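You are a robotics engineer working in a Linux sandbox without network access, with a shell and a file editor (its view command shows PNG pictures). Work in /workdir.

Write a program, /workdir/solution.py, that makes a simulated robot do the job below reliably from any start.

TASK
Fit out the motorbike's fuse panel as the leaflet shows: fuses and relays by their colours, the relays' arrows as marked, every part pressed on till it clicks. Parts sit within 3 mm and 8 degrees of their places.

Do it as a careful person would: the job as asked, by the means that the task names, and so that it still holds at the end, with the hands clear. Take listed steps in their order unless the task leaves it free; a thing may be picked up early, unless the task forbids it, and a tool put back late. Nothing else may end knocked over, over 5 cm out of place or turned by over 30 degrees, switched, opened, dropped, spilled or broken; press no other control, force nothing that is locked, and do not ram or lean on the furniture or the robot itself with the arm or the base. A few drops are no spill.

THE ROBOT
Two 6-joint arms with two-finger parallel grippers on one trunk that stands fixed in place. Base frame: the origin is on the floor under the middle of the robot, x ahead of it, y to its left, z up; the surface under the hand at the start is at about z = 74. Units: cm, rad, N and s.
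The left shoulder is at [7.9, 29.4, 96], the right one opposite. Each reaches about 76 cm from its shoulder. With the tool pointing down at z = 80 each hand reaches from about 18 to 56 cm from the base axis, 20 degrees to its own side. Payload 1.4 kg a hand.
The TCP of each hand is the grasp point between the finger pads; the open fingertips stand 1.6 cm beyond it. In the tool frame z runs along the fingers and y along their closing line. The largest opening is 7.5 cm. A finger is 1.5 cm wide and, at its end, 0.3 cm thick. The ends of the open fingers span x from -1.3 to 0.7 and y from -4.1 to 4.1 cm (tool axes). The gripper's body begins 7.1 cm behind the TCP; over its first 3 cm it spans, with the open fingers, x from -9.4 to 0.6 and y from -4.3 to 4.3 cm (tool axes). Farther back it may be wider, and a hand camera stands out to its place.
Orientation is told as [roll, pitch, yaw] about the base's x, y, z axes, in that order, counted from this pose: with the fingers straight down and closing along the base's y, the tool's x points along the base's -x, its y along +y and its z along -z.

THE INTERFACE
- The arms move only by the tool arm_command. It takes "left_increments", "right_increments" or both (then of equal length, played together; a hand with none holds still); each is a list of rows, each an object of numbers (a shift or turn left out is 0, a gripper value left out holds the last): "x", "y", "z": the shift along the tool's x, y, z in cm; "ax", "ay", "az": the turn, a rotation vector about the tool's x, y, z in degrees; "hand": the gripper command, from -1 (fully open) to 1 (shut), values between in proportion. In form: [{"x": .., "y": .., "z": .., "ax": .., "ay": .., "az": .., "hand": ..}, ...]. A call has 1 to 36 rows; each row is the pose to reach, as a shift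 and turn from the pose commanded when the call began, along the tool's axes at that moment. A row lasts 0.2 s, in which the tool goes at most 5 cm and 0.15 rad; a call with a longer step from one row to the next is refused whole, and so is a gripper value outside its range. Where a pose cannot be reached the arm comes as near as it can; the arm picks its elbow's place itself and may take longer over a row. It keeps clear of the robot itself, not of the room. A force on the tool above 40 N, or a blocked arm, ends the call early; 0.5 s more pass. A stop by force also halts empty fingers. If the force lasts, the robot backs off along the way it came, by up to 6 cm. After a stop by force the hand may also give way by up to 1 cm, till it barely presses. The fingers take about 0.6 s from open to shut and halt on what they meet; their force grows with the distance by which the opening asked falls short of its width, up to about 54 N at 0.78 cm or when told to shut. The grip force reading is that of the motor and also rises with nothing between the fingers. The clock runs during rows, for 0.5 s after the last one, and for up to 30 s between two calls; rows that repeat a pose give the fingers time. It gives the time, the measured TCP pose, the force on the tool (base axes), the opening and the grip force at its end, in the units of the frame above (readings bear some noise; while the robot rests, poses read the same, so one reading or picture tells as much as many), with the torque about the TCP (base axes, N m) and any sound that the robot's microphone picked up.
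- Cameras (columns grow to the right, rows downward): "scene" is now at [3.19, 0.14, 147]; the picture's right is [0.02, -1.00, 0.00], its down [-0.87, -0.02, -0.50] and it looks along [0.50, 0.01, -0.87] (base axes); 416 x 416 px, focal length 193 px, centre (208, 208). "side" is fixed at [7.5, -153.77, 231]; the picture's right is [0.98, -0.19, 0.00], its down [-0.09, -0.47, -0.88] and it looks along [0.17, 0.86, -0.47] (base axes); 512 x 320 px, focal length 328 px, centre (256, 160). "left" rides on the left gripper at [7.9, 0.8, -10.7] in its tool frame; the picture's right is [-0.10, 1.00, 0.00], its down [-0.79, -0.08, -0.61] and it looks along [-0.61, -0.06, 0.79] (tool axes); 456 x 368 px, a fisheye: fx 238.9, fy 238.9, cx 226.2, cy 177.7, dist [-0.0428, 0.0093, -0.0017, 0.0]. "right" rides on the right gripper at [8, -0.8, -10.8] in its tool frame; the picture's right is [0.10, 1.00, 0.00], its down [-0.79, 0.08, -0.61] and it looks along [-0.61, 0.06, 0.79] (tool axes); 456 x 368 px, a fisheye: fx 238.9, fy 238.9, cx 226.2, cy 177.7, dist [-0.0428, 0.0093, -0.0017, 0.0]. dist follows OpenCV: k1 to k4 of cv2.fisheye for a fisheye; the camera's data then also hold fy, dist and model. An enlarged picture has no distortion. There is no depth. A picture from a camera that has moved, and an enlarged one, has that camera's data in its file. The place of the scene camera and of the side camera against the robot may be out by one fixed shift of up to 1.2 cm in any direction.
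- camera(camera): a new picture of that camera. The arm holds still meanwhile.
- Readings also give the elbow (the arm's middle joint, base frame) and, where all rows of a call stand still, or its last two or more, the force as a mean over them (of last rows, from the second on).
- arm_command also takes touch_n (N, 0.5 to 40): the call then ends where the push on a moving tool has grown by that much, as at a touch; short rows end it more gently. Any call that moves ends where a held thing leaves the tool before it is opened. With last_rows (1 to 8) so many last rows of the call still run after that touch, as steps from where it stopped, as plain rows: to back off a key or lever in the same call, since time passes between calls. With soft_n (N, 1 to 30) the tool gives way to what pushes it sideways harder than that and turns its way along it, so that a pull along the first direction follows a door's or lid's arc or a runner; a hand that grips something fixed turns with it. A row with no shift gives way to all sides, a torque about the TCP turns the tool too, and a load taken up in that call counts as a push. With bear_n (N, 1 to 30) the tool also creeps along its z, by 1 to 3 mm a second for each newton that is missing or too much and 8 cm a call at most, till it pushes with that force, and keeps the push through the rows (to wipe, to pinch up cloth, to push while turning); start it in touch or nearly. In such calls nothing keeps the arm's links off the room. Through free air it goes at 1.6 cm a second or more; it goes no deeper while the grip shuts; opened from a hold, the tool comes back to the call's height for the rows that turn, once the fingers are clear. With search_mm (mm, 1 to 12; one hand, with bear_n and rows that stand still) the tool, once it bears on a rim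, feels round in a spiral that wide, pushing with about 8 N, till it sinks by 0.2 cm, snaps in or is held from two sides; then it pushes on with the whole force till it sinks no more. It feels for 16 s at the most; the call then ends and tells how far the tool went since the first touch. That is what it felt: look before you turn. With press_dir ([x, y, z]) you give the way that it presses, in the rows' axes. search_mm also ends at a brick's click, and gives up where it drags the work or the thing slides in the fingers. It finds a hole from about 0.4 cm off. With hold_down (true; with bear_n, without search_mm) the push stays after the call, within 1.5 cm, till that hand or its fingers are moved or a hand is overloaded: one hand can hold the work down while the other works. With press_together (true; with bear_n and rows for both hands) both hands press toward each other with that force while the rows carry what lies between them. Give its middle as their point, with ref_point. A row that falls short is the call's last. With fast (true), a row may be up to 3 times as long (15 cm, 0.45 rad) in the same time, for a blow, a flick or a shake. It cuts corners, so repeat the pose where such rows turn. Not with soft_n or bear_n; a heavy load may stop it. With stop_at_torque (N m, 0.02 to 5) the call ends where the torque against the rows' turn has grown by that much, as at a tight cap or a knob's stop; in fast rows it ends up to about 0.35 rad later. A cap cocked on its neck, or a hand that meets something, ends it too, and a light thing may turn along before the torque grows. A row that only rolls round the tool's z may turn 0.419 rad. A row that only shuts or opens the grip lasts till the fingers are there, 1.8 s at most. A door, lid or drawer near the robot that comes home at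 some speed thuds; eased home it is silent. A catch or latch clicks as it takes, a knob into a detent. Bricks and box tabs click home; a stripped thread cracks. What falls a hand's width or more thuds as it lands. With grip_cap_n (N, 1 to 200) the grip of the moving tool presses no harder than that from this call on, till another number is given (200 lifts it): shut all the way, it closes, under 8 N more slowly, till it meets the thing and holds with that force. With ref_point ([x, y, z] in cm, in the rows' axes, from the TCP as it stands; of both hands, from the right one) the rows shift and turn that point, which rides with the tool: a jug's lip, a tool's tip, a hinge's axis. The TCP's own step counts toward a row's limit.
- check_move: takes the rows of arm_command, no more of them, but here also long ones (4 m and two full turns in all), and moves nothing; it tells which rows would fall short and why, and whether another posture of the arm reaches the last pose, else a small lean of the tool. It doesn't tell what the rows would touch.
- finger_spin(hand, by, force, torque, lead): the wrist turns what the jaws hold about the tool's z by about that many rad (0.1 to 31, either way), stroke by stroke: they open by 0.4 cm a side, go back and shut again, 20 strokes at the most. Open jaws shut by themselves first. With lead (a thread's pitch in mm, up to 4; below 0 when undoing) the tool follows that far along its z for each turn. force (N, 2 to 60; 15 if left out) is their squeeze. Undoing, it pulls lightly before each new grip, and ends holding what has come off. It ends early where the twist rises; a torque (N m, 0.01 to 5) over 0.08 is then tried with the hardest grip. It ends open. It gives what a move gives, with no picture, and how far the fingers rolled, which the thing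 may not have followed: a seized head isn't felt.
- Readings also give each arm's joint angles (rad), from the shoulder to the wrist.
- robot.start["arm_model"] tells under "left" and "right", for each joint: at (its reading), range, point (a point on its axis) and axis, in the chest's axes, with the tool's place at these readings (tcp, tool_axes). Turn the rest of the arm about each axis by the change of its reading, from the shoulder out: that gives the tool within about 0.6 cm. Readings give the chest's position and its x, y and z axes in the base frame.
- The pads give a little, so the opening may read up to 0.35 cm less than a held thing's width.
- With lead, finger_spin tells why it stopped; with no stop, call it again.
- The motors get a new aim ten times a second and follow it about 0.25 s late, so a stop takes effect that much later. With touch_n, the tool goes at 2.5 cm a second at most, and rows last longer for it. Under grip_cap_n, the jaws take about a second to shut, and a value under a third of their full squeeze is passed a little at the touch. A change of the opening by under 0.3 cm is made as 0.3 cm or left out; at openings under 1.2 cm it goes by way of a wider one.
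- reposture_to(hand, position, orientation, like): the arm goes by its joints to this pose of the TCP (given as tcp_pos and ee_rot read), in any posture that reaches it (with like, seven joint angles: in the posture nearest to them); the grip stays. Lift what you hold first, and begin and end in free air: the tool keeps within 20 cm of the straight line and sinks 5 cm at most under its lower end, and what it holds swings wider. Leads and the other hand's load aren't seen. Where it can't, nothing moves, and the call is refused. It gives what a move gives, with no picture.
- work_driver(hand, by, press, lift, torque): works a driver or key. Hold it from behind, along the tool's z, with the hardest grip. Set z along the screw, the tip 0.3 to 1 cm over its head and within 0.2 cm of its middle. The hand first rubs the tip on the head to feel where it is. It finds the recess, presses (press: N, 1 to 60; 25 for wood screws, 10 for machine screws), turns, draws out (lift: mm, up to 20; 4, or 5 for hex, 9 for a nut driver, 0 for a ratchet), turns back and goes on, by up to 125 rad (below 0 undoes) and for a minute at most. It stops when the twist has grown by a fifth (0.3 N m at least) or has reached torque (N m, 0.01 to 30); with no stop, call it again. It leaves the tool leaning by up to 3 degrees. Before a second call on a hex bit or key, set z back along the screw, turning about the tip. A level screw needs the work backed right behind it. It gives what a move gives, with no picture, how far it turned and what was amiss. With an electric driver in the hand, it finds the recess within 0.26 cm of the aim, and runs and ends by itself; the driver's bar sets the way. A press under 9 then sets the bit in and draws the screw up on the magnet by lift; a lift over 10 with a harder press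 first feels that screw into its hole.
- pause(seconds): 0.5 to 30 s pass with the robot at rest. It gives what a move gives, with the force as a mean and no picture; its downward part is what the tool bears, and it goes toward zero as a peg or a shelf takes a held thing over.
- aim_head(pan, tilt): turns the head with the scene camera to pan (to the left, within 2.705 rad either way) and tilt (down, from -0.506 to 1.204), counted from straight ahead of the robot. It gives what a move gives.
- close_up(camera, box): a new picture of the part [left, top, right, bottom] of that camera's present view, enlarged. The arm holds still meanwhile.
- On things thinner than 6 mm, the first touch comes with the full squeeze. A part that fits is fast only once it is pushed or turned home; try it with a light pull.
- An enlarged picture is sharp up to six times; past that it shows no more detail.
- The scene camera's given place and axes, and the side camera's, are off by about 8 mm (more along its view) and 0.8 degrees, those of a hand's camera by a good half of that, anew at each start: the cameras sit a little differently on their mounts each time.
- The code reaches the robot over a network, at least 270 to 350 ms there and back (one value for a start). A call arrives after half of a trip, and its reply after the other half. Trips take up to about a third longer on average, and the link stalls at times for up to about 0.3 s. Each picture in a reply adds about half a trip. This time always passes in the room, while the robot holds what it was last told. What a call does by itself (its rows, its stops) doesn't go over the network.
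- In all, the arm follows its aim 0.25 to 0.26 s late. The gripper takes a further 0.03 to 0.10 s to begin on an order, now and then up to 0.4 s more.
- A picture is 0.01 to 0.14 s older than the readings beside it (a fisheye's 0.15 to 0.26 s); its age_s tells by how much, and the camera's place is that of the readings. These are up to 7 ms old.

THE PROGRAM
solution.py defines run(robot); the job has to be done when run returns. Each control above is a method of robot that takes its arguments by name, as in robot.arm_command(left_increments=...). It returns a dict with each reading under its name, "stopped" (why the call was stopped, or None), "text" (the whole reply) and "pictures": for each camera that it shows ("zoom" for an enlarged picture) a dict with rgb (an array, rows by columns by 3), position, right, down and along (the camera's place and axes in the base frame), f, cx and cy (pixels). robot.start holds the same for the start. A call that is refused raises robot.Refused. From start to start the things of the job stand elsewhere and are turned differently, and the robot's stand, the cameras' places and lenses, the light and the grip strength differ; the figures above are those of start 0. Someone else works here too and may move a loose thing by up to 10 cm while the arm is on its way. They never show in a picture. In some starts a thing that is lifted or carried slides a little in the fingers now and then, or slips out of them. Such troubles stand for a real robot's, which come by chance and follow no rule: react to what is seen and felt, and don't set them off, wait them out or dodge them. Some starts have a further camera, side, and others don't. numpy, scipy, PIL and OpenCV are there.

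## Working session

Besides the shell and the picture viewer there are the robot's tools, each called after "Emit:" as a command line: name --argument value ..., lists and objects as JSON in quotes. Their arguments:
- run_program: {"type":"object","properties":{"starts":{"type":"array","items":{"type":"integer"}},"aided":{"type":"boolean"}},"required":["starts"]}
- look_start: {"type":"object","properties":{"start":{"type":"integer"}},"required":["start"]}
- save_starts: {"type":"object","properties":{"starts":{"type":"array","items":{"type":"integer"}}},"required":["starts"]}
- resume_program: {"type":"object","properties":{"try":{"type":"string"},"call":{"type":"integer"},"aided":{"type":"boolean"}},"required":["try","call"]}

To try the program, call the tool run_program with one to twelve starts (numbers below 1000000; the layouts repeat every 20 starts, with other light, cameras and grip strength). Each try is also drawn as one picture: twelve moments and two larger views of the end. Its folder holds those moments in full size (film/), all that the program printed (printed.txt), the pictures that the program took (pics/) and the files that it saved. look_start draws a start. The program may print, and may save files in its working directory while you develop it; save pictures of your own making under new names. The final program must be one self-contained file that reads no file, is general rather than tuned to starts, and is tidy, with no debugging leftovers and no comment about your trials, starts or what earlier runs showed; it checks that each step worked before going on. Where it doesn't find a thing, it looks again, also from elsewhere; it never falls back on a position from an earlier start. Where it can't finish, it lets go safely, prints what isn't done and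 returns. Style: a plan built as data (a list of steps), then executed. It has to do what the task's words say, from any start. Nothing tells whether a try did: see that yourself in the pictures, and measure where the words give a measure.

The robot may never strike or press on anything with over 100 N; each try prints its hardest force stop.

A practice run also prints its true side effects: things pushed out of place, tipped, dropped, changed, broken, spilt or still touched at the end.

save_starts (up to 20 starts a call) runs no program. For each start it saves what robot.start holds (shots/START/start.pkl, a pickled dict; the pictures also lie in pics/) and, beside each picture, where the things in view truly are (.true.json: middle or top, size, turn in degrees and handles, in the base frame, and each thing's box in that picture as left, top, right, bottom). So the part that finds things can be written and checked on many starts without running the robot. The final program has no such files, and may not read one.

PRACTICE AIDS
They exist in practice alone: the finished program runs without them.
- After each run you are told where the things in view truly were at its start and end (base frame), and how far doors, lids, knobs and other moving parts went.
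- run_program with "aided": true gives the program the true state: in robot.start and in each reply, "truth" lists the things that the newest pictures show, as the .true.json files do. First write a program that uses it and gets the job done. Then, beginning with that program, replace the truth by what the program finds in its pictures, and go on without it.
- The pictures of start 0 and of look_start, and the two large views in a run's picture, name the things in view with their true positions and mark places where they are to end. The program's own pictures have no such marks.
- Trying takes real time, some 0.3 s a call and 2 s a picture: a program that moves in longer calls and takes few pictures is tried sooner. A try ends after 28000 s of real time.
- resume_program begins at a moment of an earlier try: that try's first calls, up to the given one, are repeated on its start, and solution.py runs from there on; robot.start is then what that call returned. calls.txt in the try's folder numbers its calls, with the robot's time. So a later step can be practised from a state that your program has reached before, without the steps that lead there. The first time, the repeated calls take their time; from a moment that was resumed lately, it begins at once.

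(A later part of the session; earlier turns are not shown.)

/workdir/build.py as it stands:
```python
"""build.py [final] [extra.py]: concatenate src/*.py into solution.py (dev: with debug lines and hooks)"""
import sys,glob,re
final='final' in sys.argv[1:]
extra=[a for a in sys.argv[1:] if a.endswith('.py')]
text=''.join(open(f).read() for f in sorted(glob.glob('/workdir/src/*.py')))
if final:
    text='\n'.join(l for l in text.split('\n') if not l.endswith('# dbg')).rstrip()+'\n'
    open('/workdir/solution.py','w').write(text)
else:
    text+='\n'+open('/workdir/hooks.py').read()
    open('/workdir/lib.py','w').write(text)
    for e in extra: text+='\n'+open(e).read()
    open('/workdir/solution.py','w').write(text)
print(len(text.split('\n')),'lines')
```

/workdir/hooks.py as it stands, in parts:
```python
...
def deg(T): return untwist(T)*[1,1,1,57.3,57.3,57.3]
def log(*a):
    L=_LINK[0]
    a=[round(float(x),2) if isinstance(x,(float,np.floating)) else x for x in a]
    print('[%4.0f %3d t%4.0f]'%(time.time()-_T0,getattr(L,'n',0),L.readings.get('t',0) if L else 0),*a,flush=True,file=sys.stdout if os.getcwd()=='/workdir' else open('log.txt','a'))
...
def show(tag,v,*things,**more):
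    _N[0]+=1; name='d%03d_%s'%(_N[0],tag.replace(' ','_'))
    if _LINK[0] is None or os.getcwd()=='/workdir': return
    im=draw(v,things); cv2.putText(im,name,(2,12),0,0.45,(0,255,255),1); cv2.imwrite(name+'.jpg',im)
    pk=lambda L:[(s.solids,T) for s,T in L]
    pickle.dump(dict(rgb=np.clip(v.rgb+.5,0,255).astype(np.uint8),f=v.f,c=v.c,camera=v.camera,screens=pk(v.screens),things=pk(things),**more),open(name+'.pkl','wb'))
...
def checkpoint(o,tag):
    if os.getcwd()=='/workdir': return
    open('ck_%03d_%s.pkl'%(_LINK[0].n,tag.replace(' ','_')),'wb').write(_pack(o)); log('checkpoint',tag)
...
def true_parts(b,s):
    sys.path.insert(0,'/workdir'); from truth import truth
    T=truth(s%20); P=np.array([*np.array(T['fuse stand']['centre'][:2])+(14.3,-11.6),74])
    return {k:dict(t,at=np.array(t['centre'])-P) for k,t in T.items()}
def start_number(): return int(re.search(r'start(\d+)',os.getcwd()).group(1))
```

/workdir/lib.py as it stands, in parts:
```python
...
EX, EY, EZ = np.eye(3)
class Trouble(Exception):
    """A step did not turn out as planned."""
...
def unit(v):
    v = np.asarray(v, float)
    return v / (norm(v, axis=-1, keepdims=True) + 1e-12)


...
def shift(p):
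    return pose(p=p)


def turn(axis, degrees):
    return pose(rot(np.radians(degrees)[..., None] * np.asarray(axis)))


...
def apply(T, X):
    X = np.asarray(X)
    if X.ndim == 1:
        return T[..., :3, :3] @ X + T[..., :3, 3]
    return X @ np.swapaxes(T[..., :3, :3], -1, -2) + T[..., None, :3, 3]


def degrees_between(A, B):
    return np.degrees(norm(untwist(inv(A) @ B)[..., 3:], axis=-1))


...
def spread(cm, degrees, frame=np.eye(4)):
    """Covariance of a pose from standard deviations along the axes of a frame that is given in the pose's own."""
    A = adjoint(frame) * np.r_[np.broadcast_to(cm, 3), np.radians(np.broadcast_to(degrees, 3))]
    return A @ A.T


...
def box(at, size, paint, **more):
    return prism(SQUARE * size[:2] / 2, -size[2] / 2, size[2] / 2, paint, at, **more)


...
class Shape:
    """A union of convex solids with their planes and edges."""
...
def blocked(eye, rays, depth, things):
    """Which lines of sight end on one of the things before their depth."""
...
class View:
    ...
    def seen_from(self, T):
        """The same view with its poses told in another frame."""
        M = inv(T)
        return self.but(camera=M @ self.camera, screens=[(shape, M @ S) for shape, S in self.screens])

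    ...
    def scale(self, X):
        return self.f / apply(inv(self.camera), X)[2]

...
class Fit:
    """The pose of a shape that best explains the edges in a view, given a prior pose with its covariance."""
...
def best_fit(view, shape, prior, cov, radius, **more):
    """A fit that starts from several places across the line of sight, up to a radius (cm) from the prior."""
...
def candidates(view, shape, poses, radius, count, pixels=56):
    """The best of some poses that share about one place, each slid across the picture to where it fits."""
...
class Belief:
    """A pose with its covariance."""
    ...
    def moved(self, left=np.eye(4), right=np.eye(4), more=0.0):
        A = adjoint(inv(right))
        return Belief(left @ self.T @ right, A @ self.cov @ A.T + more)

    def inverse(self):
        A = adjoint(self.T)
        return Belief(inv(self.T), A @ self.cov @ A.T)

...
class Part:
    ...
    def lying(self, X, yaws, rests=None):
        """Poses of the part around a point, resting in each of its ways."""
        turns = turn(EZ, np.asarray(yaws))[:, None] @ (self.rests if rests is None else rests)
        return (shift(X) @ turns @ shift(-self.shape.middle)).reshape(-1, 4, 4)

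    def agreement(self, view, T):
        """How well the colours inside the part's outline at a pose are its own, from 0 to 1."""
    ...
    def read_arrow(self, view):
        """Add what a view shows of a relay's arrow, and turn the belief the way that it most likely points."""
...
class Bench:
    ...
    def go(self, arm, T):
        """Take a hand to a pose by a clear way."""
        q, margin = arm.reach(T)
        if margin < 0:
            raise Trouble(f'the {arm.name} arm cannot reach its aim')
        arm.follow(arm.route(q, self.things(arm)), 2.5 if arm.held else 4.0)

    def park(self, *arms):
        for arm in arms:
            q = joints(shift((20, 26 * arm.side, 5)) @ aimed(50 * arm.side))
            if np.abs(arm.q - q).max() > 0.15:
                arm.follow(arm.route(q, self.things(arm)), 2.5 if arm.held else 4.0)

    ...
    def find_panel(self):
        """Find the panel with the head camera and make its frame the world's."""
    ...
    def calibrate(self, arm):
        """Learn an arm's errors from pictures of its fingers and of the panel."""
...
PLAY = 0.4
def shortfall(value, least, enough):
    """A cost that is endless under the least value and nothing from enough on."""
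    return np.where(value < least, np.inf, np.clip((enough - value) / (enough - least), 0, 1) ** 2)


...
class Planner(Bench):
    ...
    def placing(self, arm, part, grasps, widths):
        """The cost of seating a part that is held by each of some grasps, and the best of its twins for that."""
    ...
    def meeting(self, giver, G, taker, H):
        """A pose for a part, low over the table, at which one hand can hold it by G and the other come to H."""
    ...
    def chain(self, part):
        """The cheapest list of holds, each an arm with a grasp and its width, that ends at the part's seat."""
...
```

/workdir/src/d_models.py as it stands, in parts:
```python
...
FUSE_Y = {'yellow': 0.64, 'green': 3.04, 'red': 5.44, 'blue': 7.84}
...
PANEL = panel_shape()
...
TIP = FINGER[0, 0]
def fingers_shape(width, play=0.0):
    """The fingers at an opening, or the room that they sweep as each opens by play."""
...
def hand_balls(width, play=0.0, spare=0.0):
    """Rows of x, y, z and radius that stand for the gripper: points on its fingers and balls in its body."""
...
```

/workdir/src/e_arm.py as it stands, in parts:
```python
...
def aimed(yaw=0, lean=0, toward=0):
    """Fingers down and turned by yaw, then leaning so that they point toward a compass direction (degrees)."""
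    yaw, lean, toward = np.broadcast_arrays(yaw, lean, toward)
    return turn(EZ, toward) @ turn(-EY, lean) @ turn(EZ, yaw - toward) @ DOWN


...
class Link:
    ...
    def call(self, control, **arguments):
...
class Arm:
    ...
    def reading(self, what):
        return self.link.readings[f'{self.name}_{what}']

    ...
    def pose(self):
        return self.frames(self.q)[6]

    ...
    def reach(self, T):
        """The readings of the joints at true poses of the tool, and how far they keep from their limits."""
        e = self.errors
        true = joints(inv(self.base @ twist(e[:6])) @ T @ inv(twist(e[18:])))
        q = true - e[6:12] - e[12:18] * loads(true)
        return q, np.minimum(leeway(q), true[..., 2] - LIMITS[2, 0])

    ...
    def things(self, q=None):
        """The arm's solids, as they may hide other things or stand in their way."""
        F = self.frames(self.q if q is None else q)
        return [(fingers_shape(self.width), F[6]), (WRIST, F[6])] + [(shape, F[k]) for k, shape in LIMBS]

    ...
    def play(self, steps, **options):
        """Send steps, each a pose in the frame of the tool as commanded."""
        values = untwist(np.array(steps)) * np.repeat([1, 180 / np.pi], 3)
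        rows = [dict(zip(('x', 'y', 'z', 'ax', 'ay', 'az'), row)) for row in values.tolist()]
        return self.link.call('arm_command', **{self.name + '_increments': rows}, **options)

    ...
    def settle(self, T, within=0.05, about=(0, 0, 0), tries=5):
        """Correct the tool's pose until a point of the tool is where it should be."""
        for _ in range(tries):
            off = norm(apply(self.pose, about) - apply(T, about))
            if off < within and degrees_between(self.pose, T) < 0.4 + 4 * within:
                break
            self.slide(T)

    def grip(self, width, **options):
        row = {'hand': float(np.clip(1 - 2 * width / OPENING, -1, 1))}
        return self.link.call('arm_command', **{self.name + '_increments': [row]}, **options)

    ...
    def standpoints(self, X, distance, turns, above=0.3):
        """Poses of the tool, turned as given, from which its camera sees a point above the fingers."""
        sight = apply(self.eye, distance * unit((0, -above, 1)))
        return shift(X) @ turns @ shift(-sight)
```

```bash
cd /workdir && cat > src/j_skills.py <<'EOF'
# ---------------------------------------------------------------- looking, picking, passing on and pressing home

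class Fitter(Planner):
    """Does the work, and checks each step by eye or by feel."""

    def stand(self, X, arms, toward=EZ, distances=(17, 22, 28), but=None):
        """Bring one of the arms to where its camera sees a point, from about the given direction."""
        rng = np.random.default_rng(3)
        turns = aimed(rng.uniform(-150, 150, 900), rng.uniform(0, 70, 900), rng.uniform(-180, 180, 900))
        options = []
        for arm, distance in itertools.product(arms, distances):
            poses = arm.standpoints(X, distance, turns)
            q, margin = arm.reach(poses)
            eyes = (poses @ arm.eye)[:, :3, 3]
            cost = (4 * norm(unit(eyes - X) - unit(toward), axis=1) ** 2 + shortfall(margin, 0.08, 0.4) + distance / 6
                    + 0.25 * np.abs(q - arm.q).max(1) + 1 + poses[:, 2, 2] + norm(X[:2] - arm.base[:2, 3]) / 15)
            i = np.argsort(cost)[:min(120, np.isfinite(cost).sum())]
            cost[i] += shortfall(arm.room(q[i], self.things()), 2.0, 3.0)
            cost[i] += 4 * blocked(X, unit(eyes[i] - X), distance, self.things(but=but))
            options += [(cost[k], arm, poses[k]) for k in i if np.isfinite(cost[k])]
        if not options:
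            raise Trouble('no hand can get a view')
        _, arm, T = min(options, key=lambda option: option[0])
        self.park(self.other(arm))
        self.go(arm, T)
        self.link.call('pause', seconds=0.5)
        return arm

    def recognise(self, view, part, X, radius, poses):
        """The best fit of a part near a point among some rough poses, and how well it fits."""
        fits = [Fit(view, part.shape, T, spread(0.8, 10, shift(part.shape.middle)), 0.3 * part.shape.span * view.scale(X))
                for T in candidates(view, part.shape, poses, radius, 8)]
        scores = [fit.score * part.agreement(view, fit.T) for fit in fits]
        log('recognise', part.name, np.array([f.score for f in fits]), np.array(scores))  # dbg
        return fits[np.argmax(scores)], max(scores)

    def examine(self, part):
        """Look closely at a part where it was last seen, to learn how it lies."""
        X = part.middle
        arm = self.stand(X, self.arms, but=part)
        view = arm.view(X, part.shape.span + 2, self.things(arm, part)[2:])
        fit, score = self.recognise(view, part, X, 1.8, part.lying(X, range(0, 360, 12)))
        show('examine', view, (part.shape, fit.T))  # dbg
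        if score < 0.25:
            raise Trouble(f'the {part.name} is not where it was seen')
        part.belief = Belief(fit.T, spread(0.6, 5, shift(part.shape.middle))).after(view, part.shape, 0.2, 0.1)[0]
        if part.arrow is not None:
            part.arrow = np.zeros(4)
            part.read_arrow(view)
        top = part.pose[:3, 2]
        side = top if not part.arrow_known and abs(top[2]) < 0.8 else -unit(view.camera[:3, 3] - X - 9 * EZ * 2) * (1, 1, 0)
        self.look(self.stand(part.middle, [arm], unit(side) + 1.2 * EZ, but=part), part, 0.7, 0.05)

    def look(self, arm, part, radius, doubt=0.12):
        """Check with a hand's camera that a part lies where it is believed to, and refine that belief."""
        view = arm.view(part.middle, part.shape.span + radius + 0.4, self.things(arm, part)[2:])
        prior = part.belief.moved(more=spread(doubt, 0.6, shift(part.shape.middle)))
        belief, fit = prior.after(view, part.shape, radius, 0.04)
        log('look', part.name, fit.score, fit.length, part.agreement(view, fit.T), apply(belief.T, part.shape.middle), deg(inv(part.belief.T) @ belief.T)); show('look', view, (part.shape, fit.T))  # dbg
        if fit.score * part.agreement(view, fit.T) < 0.2:
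            raise Trouble(f'the {part.name} is not where it was seen')
        part.belief = belief
        if part.arrow is not None:
            part.read_arrow(view)

    def inspect(self, part):
        """Measure with a hand's own camera how it holds a part, which may have slid."""
        arm = part.hand
        view = arm.view(part.middle, part.shape.span + 0.9).seen_from(arm.pose)
        slide = spread((0.1, 0.01, 0.1), (0.3, 2, 0.3), inv(part.belief.T) @ shift(0.5 * EZ))
        belief, fit = part.belief.moved(more=slide).after(view, part.shape, 0.4)
        log('inspect', part.name, fit.score, fit.length, part.agreement(view, fit.T), deg(part.belief.T @ inv(belief.T)), arm.width); show('inspect', view, (part.shape, fit.T))  # dbg
        part.belief = belief
        if part.arrow is not None:
            part.read_arrow(view)

    def close_on(self, arm, part, T, width):
        """Shut the fingers on a part at the pose T, and take it as theirs if they meet it."""
        arm.grip(0)
        log('shut', arm.name, arm.width, width, np.array(arm.reading('contact_force')))  # dbg
        if not -0.4 < arm.width - width < 0.25:
            raise Trouble(f'the {arm.name} hand missed the {part.name}')

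    def take(self, arm, part, T):
        """Note that an arm now holds a part that was at the pose T, square between its fingers."""
        held = inv(arm.pose) @ T
        across = held[1, :3] if part.paint == 'metal' and part.shape.span < 4 else np.eye(3)[np.abs(held[1, :3]).argmax()]
        across = unit(across * (1, 1, 0)) * np.sign(across @ held[1, :3])
        square = pose(Rotation.align_vectors([EY], [held[:3, :3] @ across])[0].as_matrix())
        middle = apply(held, part.shape.middle)
        held = shift(middle * (1, 0, 1)) @ square @ shift(-middle) @ held
        part.belief = Belief(held, spread((0.12, 0.03, 0.12), (1.0, 3, 1.0), inv(held) @ shift(0.5 * EZ)))
        if part.hand:
            part.hand.held = None
        part.hand, arm.held = arm, part

    def pick(self, part, arm, G, width):
        """Pick a part up from where it lies."""
        self.park(self.other(arm))
        start = part.pose
        room = arm.room(arm.reach(start @ G)[0], self.things(but=part)[1:], hand_balls(width))
        arm.grip(width + 2 * np.clip(room / 2, 0.15, 0.7))
        over = TIP - apply(inv(G), part.corners)[:, 2].min()
        self.go(arm, start @ G @ shift(-(over + 2.5) * EZ))
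        for back, radius, within in ((over + 2.5, 0.7, 0.3), (over + 0.6, 0.3, 0.08)):
            arm.settle(self.aim(part, start, G) @ shift(-back * EZ), within)
            self.look(arm, part, radius)
        arm.settle(self.aim(part, start, G) @ shift(-(over + 0.3) * EZ))
        T = self.aim(part, start, G)
        arm.slide(T, 0.7)
        log('down', deg(inv(T) @ arm.pose), np.array(arm.reading('contact_force')))  # dbg
        arm.settle(T, 0.06, tries=2)
        log('settled', deg(inv(T) @ arm.pose), np.array(arm.reading('contact_force')))  # dbg
        self.close_on(arm, part, part.pose, width)
        self.take(arm, part, part.pose)
        arm.slide(shift(4 * EZ) @ arm.pose, 0.8)
        self.inspect(part)

    @staticmethod
    def aim(part, planned, G):
        """The tool's pose for a grasp that was planned when the part was believed at another pose."""
        turns = turn(EZ, np.arange(4) * 90) if part.arrow is not None else np.eye(4)[None]
        poses = part.pose @ turns
        return poses[np.argmin(degrees_between(planned, poses))] @ G

    def pass_on(self, part, taker, H, width):
        """Hand a part to the other hand, which takes it by the grasp H."""
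        giver, planned = part.hand, part.belief.T
        place = self.meeting(giver, inv(planned), taker, H)
        if place is None:
            raise Trouble(f'the hands find no place to pass the {part.name}')
        self.park(taker)
        self.go(giver, place @ inv(planned))
        self.inspect(part)
        taker.grip(width + 2 * PLAY)
        over = TIP - apply(inv(H), part.corners)[:, 2].min()
        self.go(taker, self.aim(part, place, H) @ shift(-(over + 3.5) * EZ))
        other = Belief(giver.pose, spread(0.4, 1.2))
        for back, radius in ((over + 1.8, 0.8), (over + 0.5, 0.3), (None, 0)):
            other, seen = self.sight_hands(part, taker, other, radius or 0.2)
            T = seen @ inv(part.pose) @ self.aim(part, place, H)
            if back:
                taker.slide(T @ shift(-back * EZ))
                taker.settle(T @ shift(-back * EZ), 0.1 * back)
        taker.settle(T @ shift(-(over + 0.3) * EZ))
        taker.slide(T, 0.5)
        log('in', deg(inv(T) @ taker.pose), np.array(taker.reading('contact_force')))  # dbg
        taker.settle(T, 0.06, tries=2)
        log('settled', deg(inv(T) @ taker.pose), np.array(taker.reading('contact_force')))  # dbg
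        show('meet', giver.view(part.middle, 3), (part.shape, part.pose))  # dbg
        before = giver.pose
        self.close_on(taker, part, seen, width)
        self.take(taker, part, seen @ inv(before @ part.belief.T) @ part.pose)
        giver.grip(giver.width + 2 * PLAY)
        giver.slide(giver.pose @ shift(-6 * EZ), 0.8)
        self.inspect(part)
        self.park(giver)

    def sight_hands(self, part, taker, other, radius):
        """Refine where the giving hand is for the taking one by both their cameras; also gives the part's pose."""
        giver, fingers = part.hand, fingers_shape(taker.width)
        tips = other.moved(more=spread(0.03, 0.1)).inverse().moved(right=taker.pose)
        view = giver.view(apply(giver.pose @ tips.T, (-0.7, 0, -0.5)), 3.5 + radius, [(part.shape, part.pose)]).seen_from(giver.pose)
        after, fit = tips.after(view, fingers, radius)
        log('tips', fit.score, fit.length, deg(inv(tips.T) @ after.T)); show('tips', view, (fingers, fit.T))  # dbg
        other = (after if fit.score > 0.35 else tips).moved(right=inv(taker.pose)).inverse()
        prior = other.moved(right=part.belief.T, more=part.belief.cov)
        view = taker.view(apply(prior.T, part.shape.middle), part.shape.span + radius + 0.6, [(fingers_shape(giver.width), other.T)])
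        belief, fit = prior.after(view, part.shape, radius)
        log('offer', fit.score, fit.length, part.agreement(view, fit.T), deg(inv(prior.T) @ belief.T)); show('offer', view, (part.shape, fit.T))  # dbg
        if fit.score * part.agreement(view, fit.T) < 0.15:
            raise Trouble(f'the {taker.name} hand does not see the {part.name} that it is to take')
        return Belief(belief.T @ inv(part.belief.T), other.cov), belief.T

    def socket(self, arm, X):
        """The panel's pose as it seems to an arm in its present posture."""
        view = arm.view(X, 8, [(p.shape, p.pose) for p in self.parts.values() if p.seated or p is arm.held])
        fit = best_fit(view, PANEL, np.eye(4), spread(0.3, 1, shift(X)), 0.5, spacing=9)
        log('socket', fit.score, apply(fit.T, X) - X, deg(fit.T)[3:]); show('socket', view, (PANEL, fit.T))  # dbg
        if fit.score < 0.35:
            raise Trouble('the socket is not made out')
        return fit.T

    def line_up(self, part):
        """Bring a held part just over its socket, and give the pose that it is to get to."""
        arm = part.hand
        twin = self.placing(arm, part, inv(part.belief.T)[None], np.array([arm.width]))[1][0]
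        seat = part.seat @ twin
        self.park(self.other(arm))
        self.go(arm, shift((part.entry + 3.5) * EZ) @ seat @ inv(part.belief.T))
        arm.slide(shift((part.entry + 0.9) * EZ) @ seat @ inv(part.belief.T))
        self.inspect(part)
        seat = self.socket(arm, seat[:3, 3]) @ seat
        arm.settle(shift((part.entry + 0.25) * EZ) @ seat @ inv(part.belief.T), 0.03, part.belief.T[:3, 3], 6)
        log('hover', deg(inv(seat) @ part.pose))  # dbg
        return seat


EOF
cat > x_phys.py <<'EOF'
def state(a): return (np.array(a.reading('contact_force')),np.array(a.reading('wrist_torque')),a.width)
def truth_setup(b,s):
    t=true_parts(b,s); names={'white relay':'white relay','blue relay':'blue relay','flasher can':'flasher can','ignition unit':'red ignition unit','lid':'clear fuse lid',**{c+' fuse':c+' blade fuse' for c in FUSE_Y}}
    for k,n in names.items():
        if n in t: p=b.parts[k]; p.belief=Belief(p.lying(t[n]['at'],[t[n]['yaw']+(90 if k=='lid' else 0)])[0],np.eye(6))
    b.clutter=[(Shape([box((2,0,0),(4,44,70),'hidden')]),shift((17,0,0))@turn(EY,28)),(Shape([box((14.5,50,4),(22,50,8),'hidden')]),np.eye(4))]
    for n in('fuse stand','relay stand','flasher stand','orange blade fuse'):
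        b.clutter.append((Shape([box((0,0,0),np.array(t[n]['size']),'hidden')]),shift(t[n]['at'])@turn(EZ,t[n]['yaw'])))
def carry(b,p):
    b.examine(p); h=b.chain(p); b.pick(p,*h[0]); checkpoint(b,'picked')
    while True:
        h=b.chain(p)
        if len(h)==1: break
        b.pass_on(p,*h[1])
    b.seat=b.line_up(p); checkpoint(b,'lined')
def run(robot):
    s=start_number(); b=Fitter(robot); b.find_panel(); truth_setup(b,s)
    for a in b.arms: b.calibrate(a)
    checkpoint(b,'cal')
    p=b.parts[{0:'blue relay',3:'green fuse',11:'green fuse',2:'blue fuse',17:'ignition unit',4:'flasher can',5:'lid'}[s]]
    carry(b,p); a=p.hand
    for d in [.25]*8+[.5]*4:
        a.play([shift(a.pose[2,:3]*-d)]); log('push',deg(inv(b.seat)@p.pose),*state(a))
    b.inspect(p); b.socket(a,p.seat[:3,3])
EOF
python3 build.py x_phys.py
```

```text
1465 lines
```

Emit:
run_program --starts '[0,3,17]'

```text
start 0: the program ran to its end; ended at 247 s after 137 calls; force stops 0; side effects: w relay blue is still touched; picture: runs/011_start0/film.png
truly, at the start (base frame, cm): yellow blade fuse middle [31.0, 10.9, 74.3], turned 90.0 degrees; red blade fuse middle [30.7, 29.9, 74.3], turned -55.0 degrees; blue blade fuse middle [39.7, -4.4, 74.3], turned -1.0 degrees; green blade fuse middle [28.9, 3.0, 74.3], turned -67.0 degrees; white relay middle [46.9, 26.0, 75.4], turned -44.0 degrees; blue relay middle [41.2, 25.5, 75.4], turned 138.0 degrees; flasher can middle [61.2, 11.9, 75.5], turned -102.0 degrees; red ignition unit middle [31.6, -8.6, 75.2], turned -152.0 degrees; clear fuse lid middle [34.6, -19.5, 75.2], turned 49.0 degrees; orange blade fuse middle [36.5, 12.0, 76.3], turned -90.0 degrees; fuse stand middle [36.5, 12.0, 75.0], turned -90.0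 degrees; relay stand middle [48.9, 19.6, 75.2], turned -108.0 degrees; float chamber lid middle [58.7, 36.2, 77.2], turned -90.0 degrees; flasher stand middle [51.0, -17.5, 75.2], turned -90.0 degrees; brass float middle [65.2, 31.5, 77.8], turned -90.0 degrees; carburettor parts board middle [65.5, 36.5, 77.0], turned -90.0 degrees
truly, at the end (base frame, cm): yellow blade fuse middle [31.0, 10.9, 74.3], turned 90.0 degrees; red blade fuse middle [30.7, 29.9, 74.3], turned -55.0 degrees; blue blade fuse middle [39.7, -4.4, 74.3], turned -1.0 degrees; green blade fuse middle [28.9, 3.0, 74.3], turned -67.0 degrees; white relay middle [46.9, 26.0, 75.4], turned -44.0 degrees; blue relay middle [54.6, 0.9, 78.6], turned -90.0 degrees; flasher can middle [61.2, 11.9, 75.5], turned -102.0 degrees; red ignition unit middle [31.6, -8.6, 75.2], turned -152.0 degrees; clear fuse lid middle [34.6, -19.5, 75.2], turned 49.0 degrees; flasher stand middle [51.0, -17.5, 75.2], turned -90.0 degrees; fuse panel leaflet middle [75.3, -0.5, 87.3], turned -90.0 degrees; relay stand middle [48.9, 19.6, 75.2], turned -108.0 degrees; orange blade fuse middle [36.5, 12.0, 76.3], turned -90.0 degrees; fuse stand middle [36.5, 12.0, 75.0], turned -90.0 degrees; brass float middle [65.2, 31.5, 77.8], turned -90.0 degrees; jet needle middle [72.5, 30.3, 78.4], turned -90.0 degrees

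start 3: the program crashed; ended at 221 s after 118 calls; force stops 0; side effects: w fuse green is still touched; picture: runs/011_start3/film.png
truly, at the start (base frame, cm): yellow blade fuse middle [37.3, 39.3, 74.3], turned 106.0 degrees; red blade fuse middle [28.7, 38.5, 74.3], turned -104.0 degrees; blue blade fuse middle [26.5, 27.6, 74.3], turned 59.0 degrees; green blade fuse middle [36.6, 14.2, 74.3], turned 159.0 degrees; white relay middle [56.4, 27.1, 75.4], turned 43.0 degrees; blue relay middle [42.9, 35.9, 75.4], turned 164.0 degrees; flasher can middle [23.6, 5.4, 75.5], turned 75.0 degrees; red ignition unit middle [32.4, 4.7, 75.2], turned -111.0 degrees; clear fuse lid middle [31.3, -7.4, 75.2], turned 55.0 degrees; orange blade fuse middle [31.5, 22.0, 76.3], turned -90.0 degrees; fuse stand middle [31.5, 22.0, 75.0], turned -90.0 degrees; relay stand middle [42.7, 31.0, 75.2], turned -101.0 degrees; flasher stand middle [46.0, -7.5, 75.2], turned -90.0 degrees; float chamber lid middle [53.7, 46.2, 77.2], turned -90.0 degrees; brass float middle [60.2, 41.5, 77.8], turned -90.0 degrees; black carburettor top middle [59.0, 51.5, 77.2], turned -90.0 degrees
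truly, at the end (base frame, cm): yellow blade fuse middle [37.3, 39.3, 74.3], turned 106.0 degrees; red blade fuse middle [28.7, 38.5, 74.3], turned -104.0 degrees; blue blade fuse middle [26.5, 27.6, 74.3], turned 59.0 degrees; green blade fuse middle [34.6, 10.6, 84.9], turned 99.0 degrees; white relay middle [56.4, 27.1, 75.4], turned 43.0 degrees; blue relay middle [42.9, 35.9, 75.4], turned 164.0 degrees; flasher can middle [23.6, 5.4, 75.5], turned 75.0 degrees; red ignition unit middle [32.4, 4.7, 75.2], turned -111.0 degrees; clear fuse lid middle [31.3, -7.4, 75.2], turned 55.0 degrees; orange blade fuse middle [31.5, 22.0, 76.3], turned -90.0 degrees; fuse stand middle [31.5, 22.0, 75.0], turned -90.0 degrees; flasher stand middle [46.0, -7.5, 75.2], turned -90.0 degrees; relay stand middle [42.7, 31.0, 75.2], turned -101.0 degrees; fuse panel leaflet middle [73.8, 9.5, 87.3], turned -95.0 degrees; brass float middle [60.2, 41.5, 77.8], turned -90.0 degrees; float chamber lid middle [53.7, 46.2, 77.2], turned -90.0 degrees
Traceback (most recent call last):
  File "solution.py", line 1461, in run
    carry(b,p); a=p.hand
    ~~~~~^^^^^
  File "solution.py", line 1454, in carry
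    b.pass_on(p,*h[1])
    ~~~~~~~~~^^^^^^^^^
  File "solution.py", line 1334, in pass_on
    self.close_on(taker, part, seen, width)
    ~~~~~~~~~~~~~^^^^^^^^^^^^^^^^^^^^^^^^^^
  File "solution.py", line 1264, in close_on
    raise Trouble(f'the {arm.name} hand missed the {part.name}')
<run_path>.Trouble: the right hand missed the green fuse

start 17: the program crashed; ended at 14 s after 7 calls; force stops 0; side effects: none; picture: runs/011_start17/film.png
truly, at the start (base frame, cm): yellow blade fuse middle [40.1, 29.4, 74.3], turned -121.0 degrees; red blade fuse middle [43.0, 35.4, 74.3], turned -97.0 degrees; blue blade fuse middle [41.9, 17.9, 74.3], turned -89.0 degrees; green blade fuse middle [38.5, 6.0, 74.3], turned -112.0 degrees; white relay middle [55.4, 18.6, 75.8], turned 90.0 degrees; blue relay middle [50.2, 32.5, 75.4], turned -24.0 degrees; flasher can middle [39.2, -0.2, 75.5], turned 124.0 degrees; red ignition unit middle [32.3, -1.5, 75.2], turned -91.0 degrees; clear fuse lid middle [36.9, -12.6, 75.2], turned -41.0 degrees; orange blade fuse middle [36.5, 17.0, 76.3], turned -90.0 degrees; fuse stand middle [36.5, 17.0, 75.0], turned -90.0 degrees; flasher stand middle [51.0, -12.5, 75.2], turned -90.0 degrees; float chamber lid middle [58.7, 41.2, 77.2], turned -90.0 degrees
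truly, at the end (base frame, cm): yellow blade fuse middle [40.1, 29.4, 74.3], turned -121.0 degrees; blue blade fuse middle [41.9, 17.9, 74.3], turned -89.0 degrees; green blade fuse middle [38.5, 6.0, 74.3], turned -112.0 degrees; white relay middle [55.4, 18.6, 75.8], turned 90.0 degrees; blue relay middle [50.2, 32.5, 75.4], turned -24.0 degrees; flasher can middle [39.2, -0.2, 75.5], turned 124.0 degrees; red ignition unit middle [32.3, -1.5, 75.2], turned -91.0 degrees; clear fuse lid middle [36.9, -12.6, 75.2], turned -41.0 degrees; float chamber lid middle [58.7, 41.2, 77.2], turned -90.0 degrees
Traceback (most recent call last):
  File "solution.py", line 1457, in run
    s=start_number(); b=Fitter(robot); b.find_panel(); truth_setup(b,s)
                                                       ~~~~~~~~~~~^^^^^
  File "solution.py", line 1448, in truth_setup
    b.clutter.append((Shape([box((0,0,0),np.array(t[n]['size']),'hidden')]),shift(t[n]['at'])@turn(EZ,t[n]['yaw'])))
                                                  ~^^^
KeyError: 'relay stand'
```

```bash
cd /workdir && for s in 0 3 17; do echo == $s; sed -n '/checkpoint cal/,$p' runs/011_start$s/log.txt | cut -c1-210; done
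```

```text
== 0
[ 101  66 t 132] checkpoint cal
[ 110  70 t 145] recognise blue relay [0.73 0.59 0.6  0.36 0.35 0.36 0.61 0.36] [0.7  0.53 0.59 0.19 0.19 0.19 0.59 0.19]
[ 115  73 t 153] look blue relay 0.66 1835.28 0.93 [-10.13  24.82   1.04] [ 0.13  0.04 -0.06  0.54 -0.24 -0.46]
[ 115  73 t 153] arrow 0.56 1.0 [0.88 0.67 0.59 0.66] [0.88 0.67 0.59 0.66]
[ 116  73 t 153] chain blue relay 6.13 [('left', [0.0, 1.0, 0.0], [1.0, 0.0, 0.0], [0.0, 0.6, 1.9]), ('right', [0.5, 0.0, -0.9], [0.0, 1.0, 0.0], [0.5, 0.0, 1.8])]
[ 120  76 t 158] look blue relay 0.7 1639.36 0.95 [-10.09  24.85   1.  ] [ 0.04  0.03  0.   -0.26  0.52  0.08]
[ 120  76 t 158] arrow 0.42 1.0 [0.81 0.68 0.6  0.65] [1.69 1.34 1.18 1.32]
[ 125  82 t 165] look blue relay 0.64 1866.71 0.94 [-10.06  24.87   1.02] [ 0.03 -0.02 -0.   -0.06 -0.11  0.  ]
[ 126  82 t 165] arrow 0.46 1.0 [0.79 0.67 0.6  0.65] [2.48 2.01 1.78 1.97]
[ 130  88 t 174] down [-0.06  0.03 -0.3  -0.08 -0.29 -0.12] [-0.9  0.3  1.3]
[ 131  89 t 175] settled [-0.04  0.03 -0.01 -0.12  0.06 -0.01] [ 0.  -0.4  1.2]
[ 132  90 t 177] shut left 2.72 2.8 [-0.9  0.1  1.8]
[ 136  92 t 179] inspect blue relay 0.58 1325.16 0.94 [ 0.    0.02 -0.01 -0.21 -0.13 -0.05] 2.72
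[ 136  92 t 179] arrow 0.54 1.0 [0.77 0.66 0.6  0.65] [3.25 2.68 2.37 2.62]
[ 136  92 t 179] checkpoint picked
[ 136  92 t 179] chain blue relay 5.39 [('left', [0.0, 1.0, 0.0], [1.0, 0.0, 0.0], [0.0, 0.6, 1.9]), ('right', [0.5, 0.0, -0.9], [0.0, 1.0, 0.0], [0.5, 0.0, 1.8])]
[ 144  94 t 185] inspect blue relay 0.61 1397.77 0.95 [ 0.01  0.   -0.16 -0.17  3.99 -0.03] 2.72
[ 144  94 t 185] arrow 0.47 1.0 [0.79 0.67 0.6  0.65] [4.04 3.34 2.97 3.27]
[ 155  97 t 195] tips 0.67 1094.73 [-0.09  0.07  0.03 -0.53  0.66  0.58]
[ 157  98 t 195] offer 0.69 1125.2 0.88 [ 0.03 -0.1  -0.02  0.25  0.06 -0.67]
[ 160 100 t 197] tips 0.75 1283.3 [-0.03 -0.07  0.03 -0.04  0.01  0.3 ]
[ 162 101 t 197] offer 0.66 1284.55 0.88 [ 0.01 -0.03 -0.02  0.2   0.18 -0.29]
[ 165 103 t 200] tips 0.89 812.34 [-0.06 -0.1   0.04 -0.19  0.1  -0.11]
[ 166 104 t 200] offer 0.69 1311.2 0.88 [ 0.02 -0.1   0.    0.13  0.21 -0.09]
[ 170 106 t 205] in [ 0.02  0.03 -0.08 -0.25 -0.03 -0.25] [-0.7 -1.2  1.1]
[ 172 107 t 206] settled [-0.01 -0.04 -0.02  0.27  0.23 -0.24] [ 0.4 -0.7  1.6]
[ 174 109 t 208] shut right 2.72 2.8 [-0.9 -3.2  0.6]
[ 179 112 t 212] inspect blue relay 0.75 1531.82 0.95 [ 0.19 -0.01 -0.28  0.45 -0.52 -0.03] 2.72
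[ 179 112 t 212] arrow 0.42 1.0 [0.88 0.68 0.6  0.67] [4.92 4.03 3.57 3.95]
[ 184 113 t 216] chain blue relay 1.84 [('right', [0.5, 0.0, -0.9], [0.0, 1.0, 0.0], [0.2, -0.0, 1.9])]
[ 193 116 t 224] inspect blue relay 0.62 1547.71 0.95 [ 0.06 -0.   -0.09  0.03 -0.17  0.29] 2.7
[ 193 116 t 224] arrow 0.41 1.0 [0.89 0.66 0.59 0.68] [5.81 4.68 4.17 4.62]
[ 195 117 t 224] socket 0.73 [ 0.09 -0.05 -0.04] [ 0.24  0.13 -0.07]
[ 203 123 t 233] hover [-0.1  -0.    1.38 -0.    0.13  0.07]
[ 203 123 t 233] checkpoint lined
[ 205 124 t 234] push [-0.    0.06  1.37  0.05 -0.04 -0.01] [-0.7  0.1  0.4] [-0.03  0.02  0.  ] 2.7
[ 206 125 t 235] push [ 0.01  0.05  1.08  0.11 -0.15  0.02] [-5.4 -2.7  0.8] [-0.05  0.02 -0.03] 2.7
[ 207 126 t 236] push [ 0.04  0.05  0.92  0.16 -0.27 -0.06] [ 1.3  1.3 -0.1] [ 0.    0.   -0.02] 2.7
[ 208 127 t 237] push [ 0.03  0.03  0.82  0.16 -0.27 -0.06] [1.  1.3 2.2] [-0.08  0.05  0.01] 2.7
[ 209 128 t 238] push [ 0.02  0.02  0.69  0.16 -0.27 -0.06] [0.4 0.1 4.2] [-0.03  0.06  0.  ] 2.7
[ 211 129 t 239] push [ 0.06 -0.02  0.58  0.17 -0.38 -0.06] [ 1.1 -0.3  6.1] [-0.04  0.1  -0.03] 2.7
[ 212 130 t 240] push [ 0.06 -0.02  0.42  0.17 -0.38 -0.06] [-1.3  0.7  9.2] [0.01 0.1  0.01] 2.7
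[ 213 131 t 241] push [ 0.03 -0.04  0.36  0.17 -0.38  0.05] [-1.1  0.2 11. ] [-0.07  0.17 -0.04] 2.7
[ 214 132 t 242] push [ 0.07 -0.12  0.16 -0.03 -0.39 -0.01] [-3.5 -0.6 14.1] [-0.05  0.19  0.01] 2.7
[ 216 133 t 243] push [ 0.07 -0.13 -0.05 -0.22 -0.4   0.1 ] [-5.2 -1.8 19.3] [-0.09  0.27  0.04] 2.7
[ 217 134 t 244] TEXT arm_command heard: snap
[ 217 134 t 244] push [ 0.05 -0.13 -0.43 -0.27 -0.46  0.19] [-5.  -1.1 20.7] [ 0.04  0.35 -0.01] 2.7
[ 218 135 t 246] push [ 0.03 -0.15 -0.55 -0.27 -0.46  0.19] [-7.3 -2.9 25.4] [0.02 0.48 0.  ] 2.7
[ 220 136 t 246] inspect blue relay 0.32 1582.53 0.71 [-0.01 -0.    0.02 -0.03 -0.58  0.19] 2.7
[ 220 136 t 246] arrow 0.4 1.0 [0.89 0.6  0.51 0.61] [6.7  5.28 4.68 5.23]
[ 221 137 t 246] socket 0.72 [ 0.04 -0.21 -0.57] [ 0.11  0.45 -0.09]
== 3
[  98  66 t 130] checkpoint cal
[ 108  70 t 144] recognise green fuse [0.84 0.61 0.84 0.28 0.28 0.53 0.38 0.38] [0.83 0.6  0.83 0.26 0.26 0.52 0.28 0.28]
[ 112  73 t 150] look green fuse 0.55 816.06 0.73 [-9.53  3.51  0.27] [ 0.03  0.09 -0.03 -2.51  0.68  3.81]
[ 114  73 t 150] chain green fuse 7.71 [('left', [0.0, 1.0, 0.3], [-1.0, 0.0, 0.0], [-0.0, -0.0, 0.2]), ('right', [0.0, -0.5, -0.9], [1.0, 0.0, 0.0], [-0.0, -0.2, 1.0])]
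[ 120  76 t 158] look green fuse 0.66 1021.1 0.97 [-9.47  3.52  0.26] [-0.03  0.01  0.05 -0.72 -0.45 -0.95]
[ 124  80 t 163] look green fuse 0.61 1273.07 0.94 [-9.39  3.6   0.23] [-0.1   0.02  0.04 -0.21  0.14 -0.6 ]
[ 129  86 t 171] down [-0.22 -0.05 -0.11  0.1  -0.26  0.14] [ 1.1 -0.9  0.3]
[ 131  88 t 174] settled [-0.07 -0.04 -0.04  0.09 -0.26  0.08] [-0.3  0.2  5.4]
[ 132  89 t 175] shut left 1.74 1.87 [-0.9  1.4  5.1]
[ 135  91 t 177] inspect green fuse 0.47 767.14 0.7 [ 0.08  0.   -0.05 -0.35 -5.14  0.07] 1.74
[ 135  91 t 177] checkpoint picked
[ 137  91 t 177] chain green fuse 5.64 [('left', [0.0, 0.9, 0.3], [-1.0, 0.0, 0.0], [-0.0, -0.1, 0.3]), ('right', [0.0, -0.5, -0.9], [1.0, 0.0, 0.0], [-0.0, -0.2, 1.0])]
[ 143  93 t 183] inspect green fuse 0.63 766.27 0.88 [-0.1   0.01  0.05 -0.15  4.08 -0.32] 1.74
[ 152  96 t 191] tips 0.64 273.55 [ 0.39 -0.21 -0.12 -0.19 -0.83 -0.64]
[ 153  97 t 191] offer 0.73 713.32 0.96 [ 0.13  0.05 -0.2   0.   -0.83  1.4 ]
[ 156  99 t 194] tips 0.38 71.55 [-0.01  0.06 -0.01 -0.24 -0.07 -0.22]
[ 157 100 t 194] offer 0.72 925.77 0.96 [ 0.08  0.07  0.02 -0.62 -0.15  0.25]
[ 166 107 t 203] tips 0.44 95.2 [-0.01  0.09  0.   -0.58 -0.11 -0.57]
[ 167 108 t 203] offer 0.74 984.57 0.95 [ 0.04  0.08  0.14 -1.12 -0.03  0.67]
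[ 175 114 t 212] in [-0.17  0.07 -0.07 -0.17 -0.23 -0.2 ] [-1.4 -2.  -0.4]
[ 178 116 t 214] settled [-0.06  0.01 -0.01 -0.08  0.01  0.01] [-0.3 -0.5 -0.8]
[ 184 118 t 220] shut right 2.49 1.87 [-0.1 -1.2  0.4]
== 17
```

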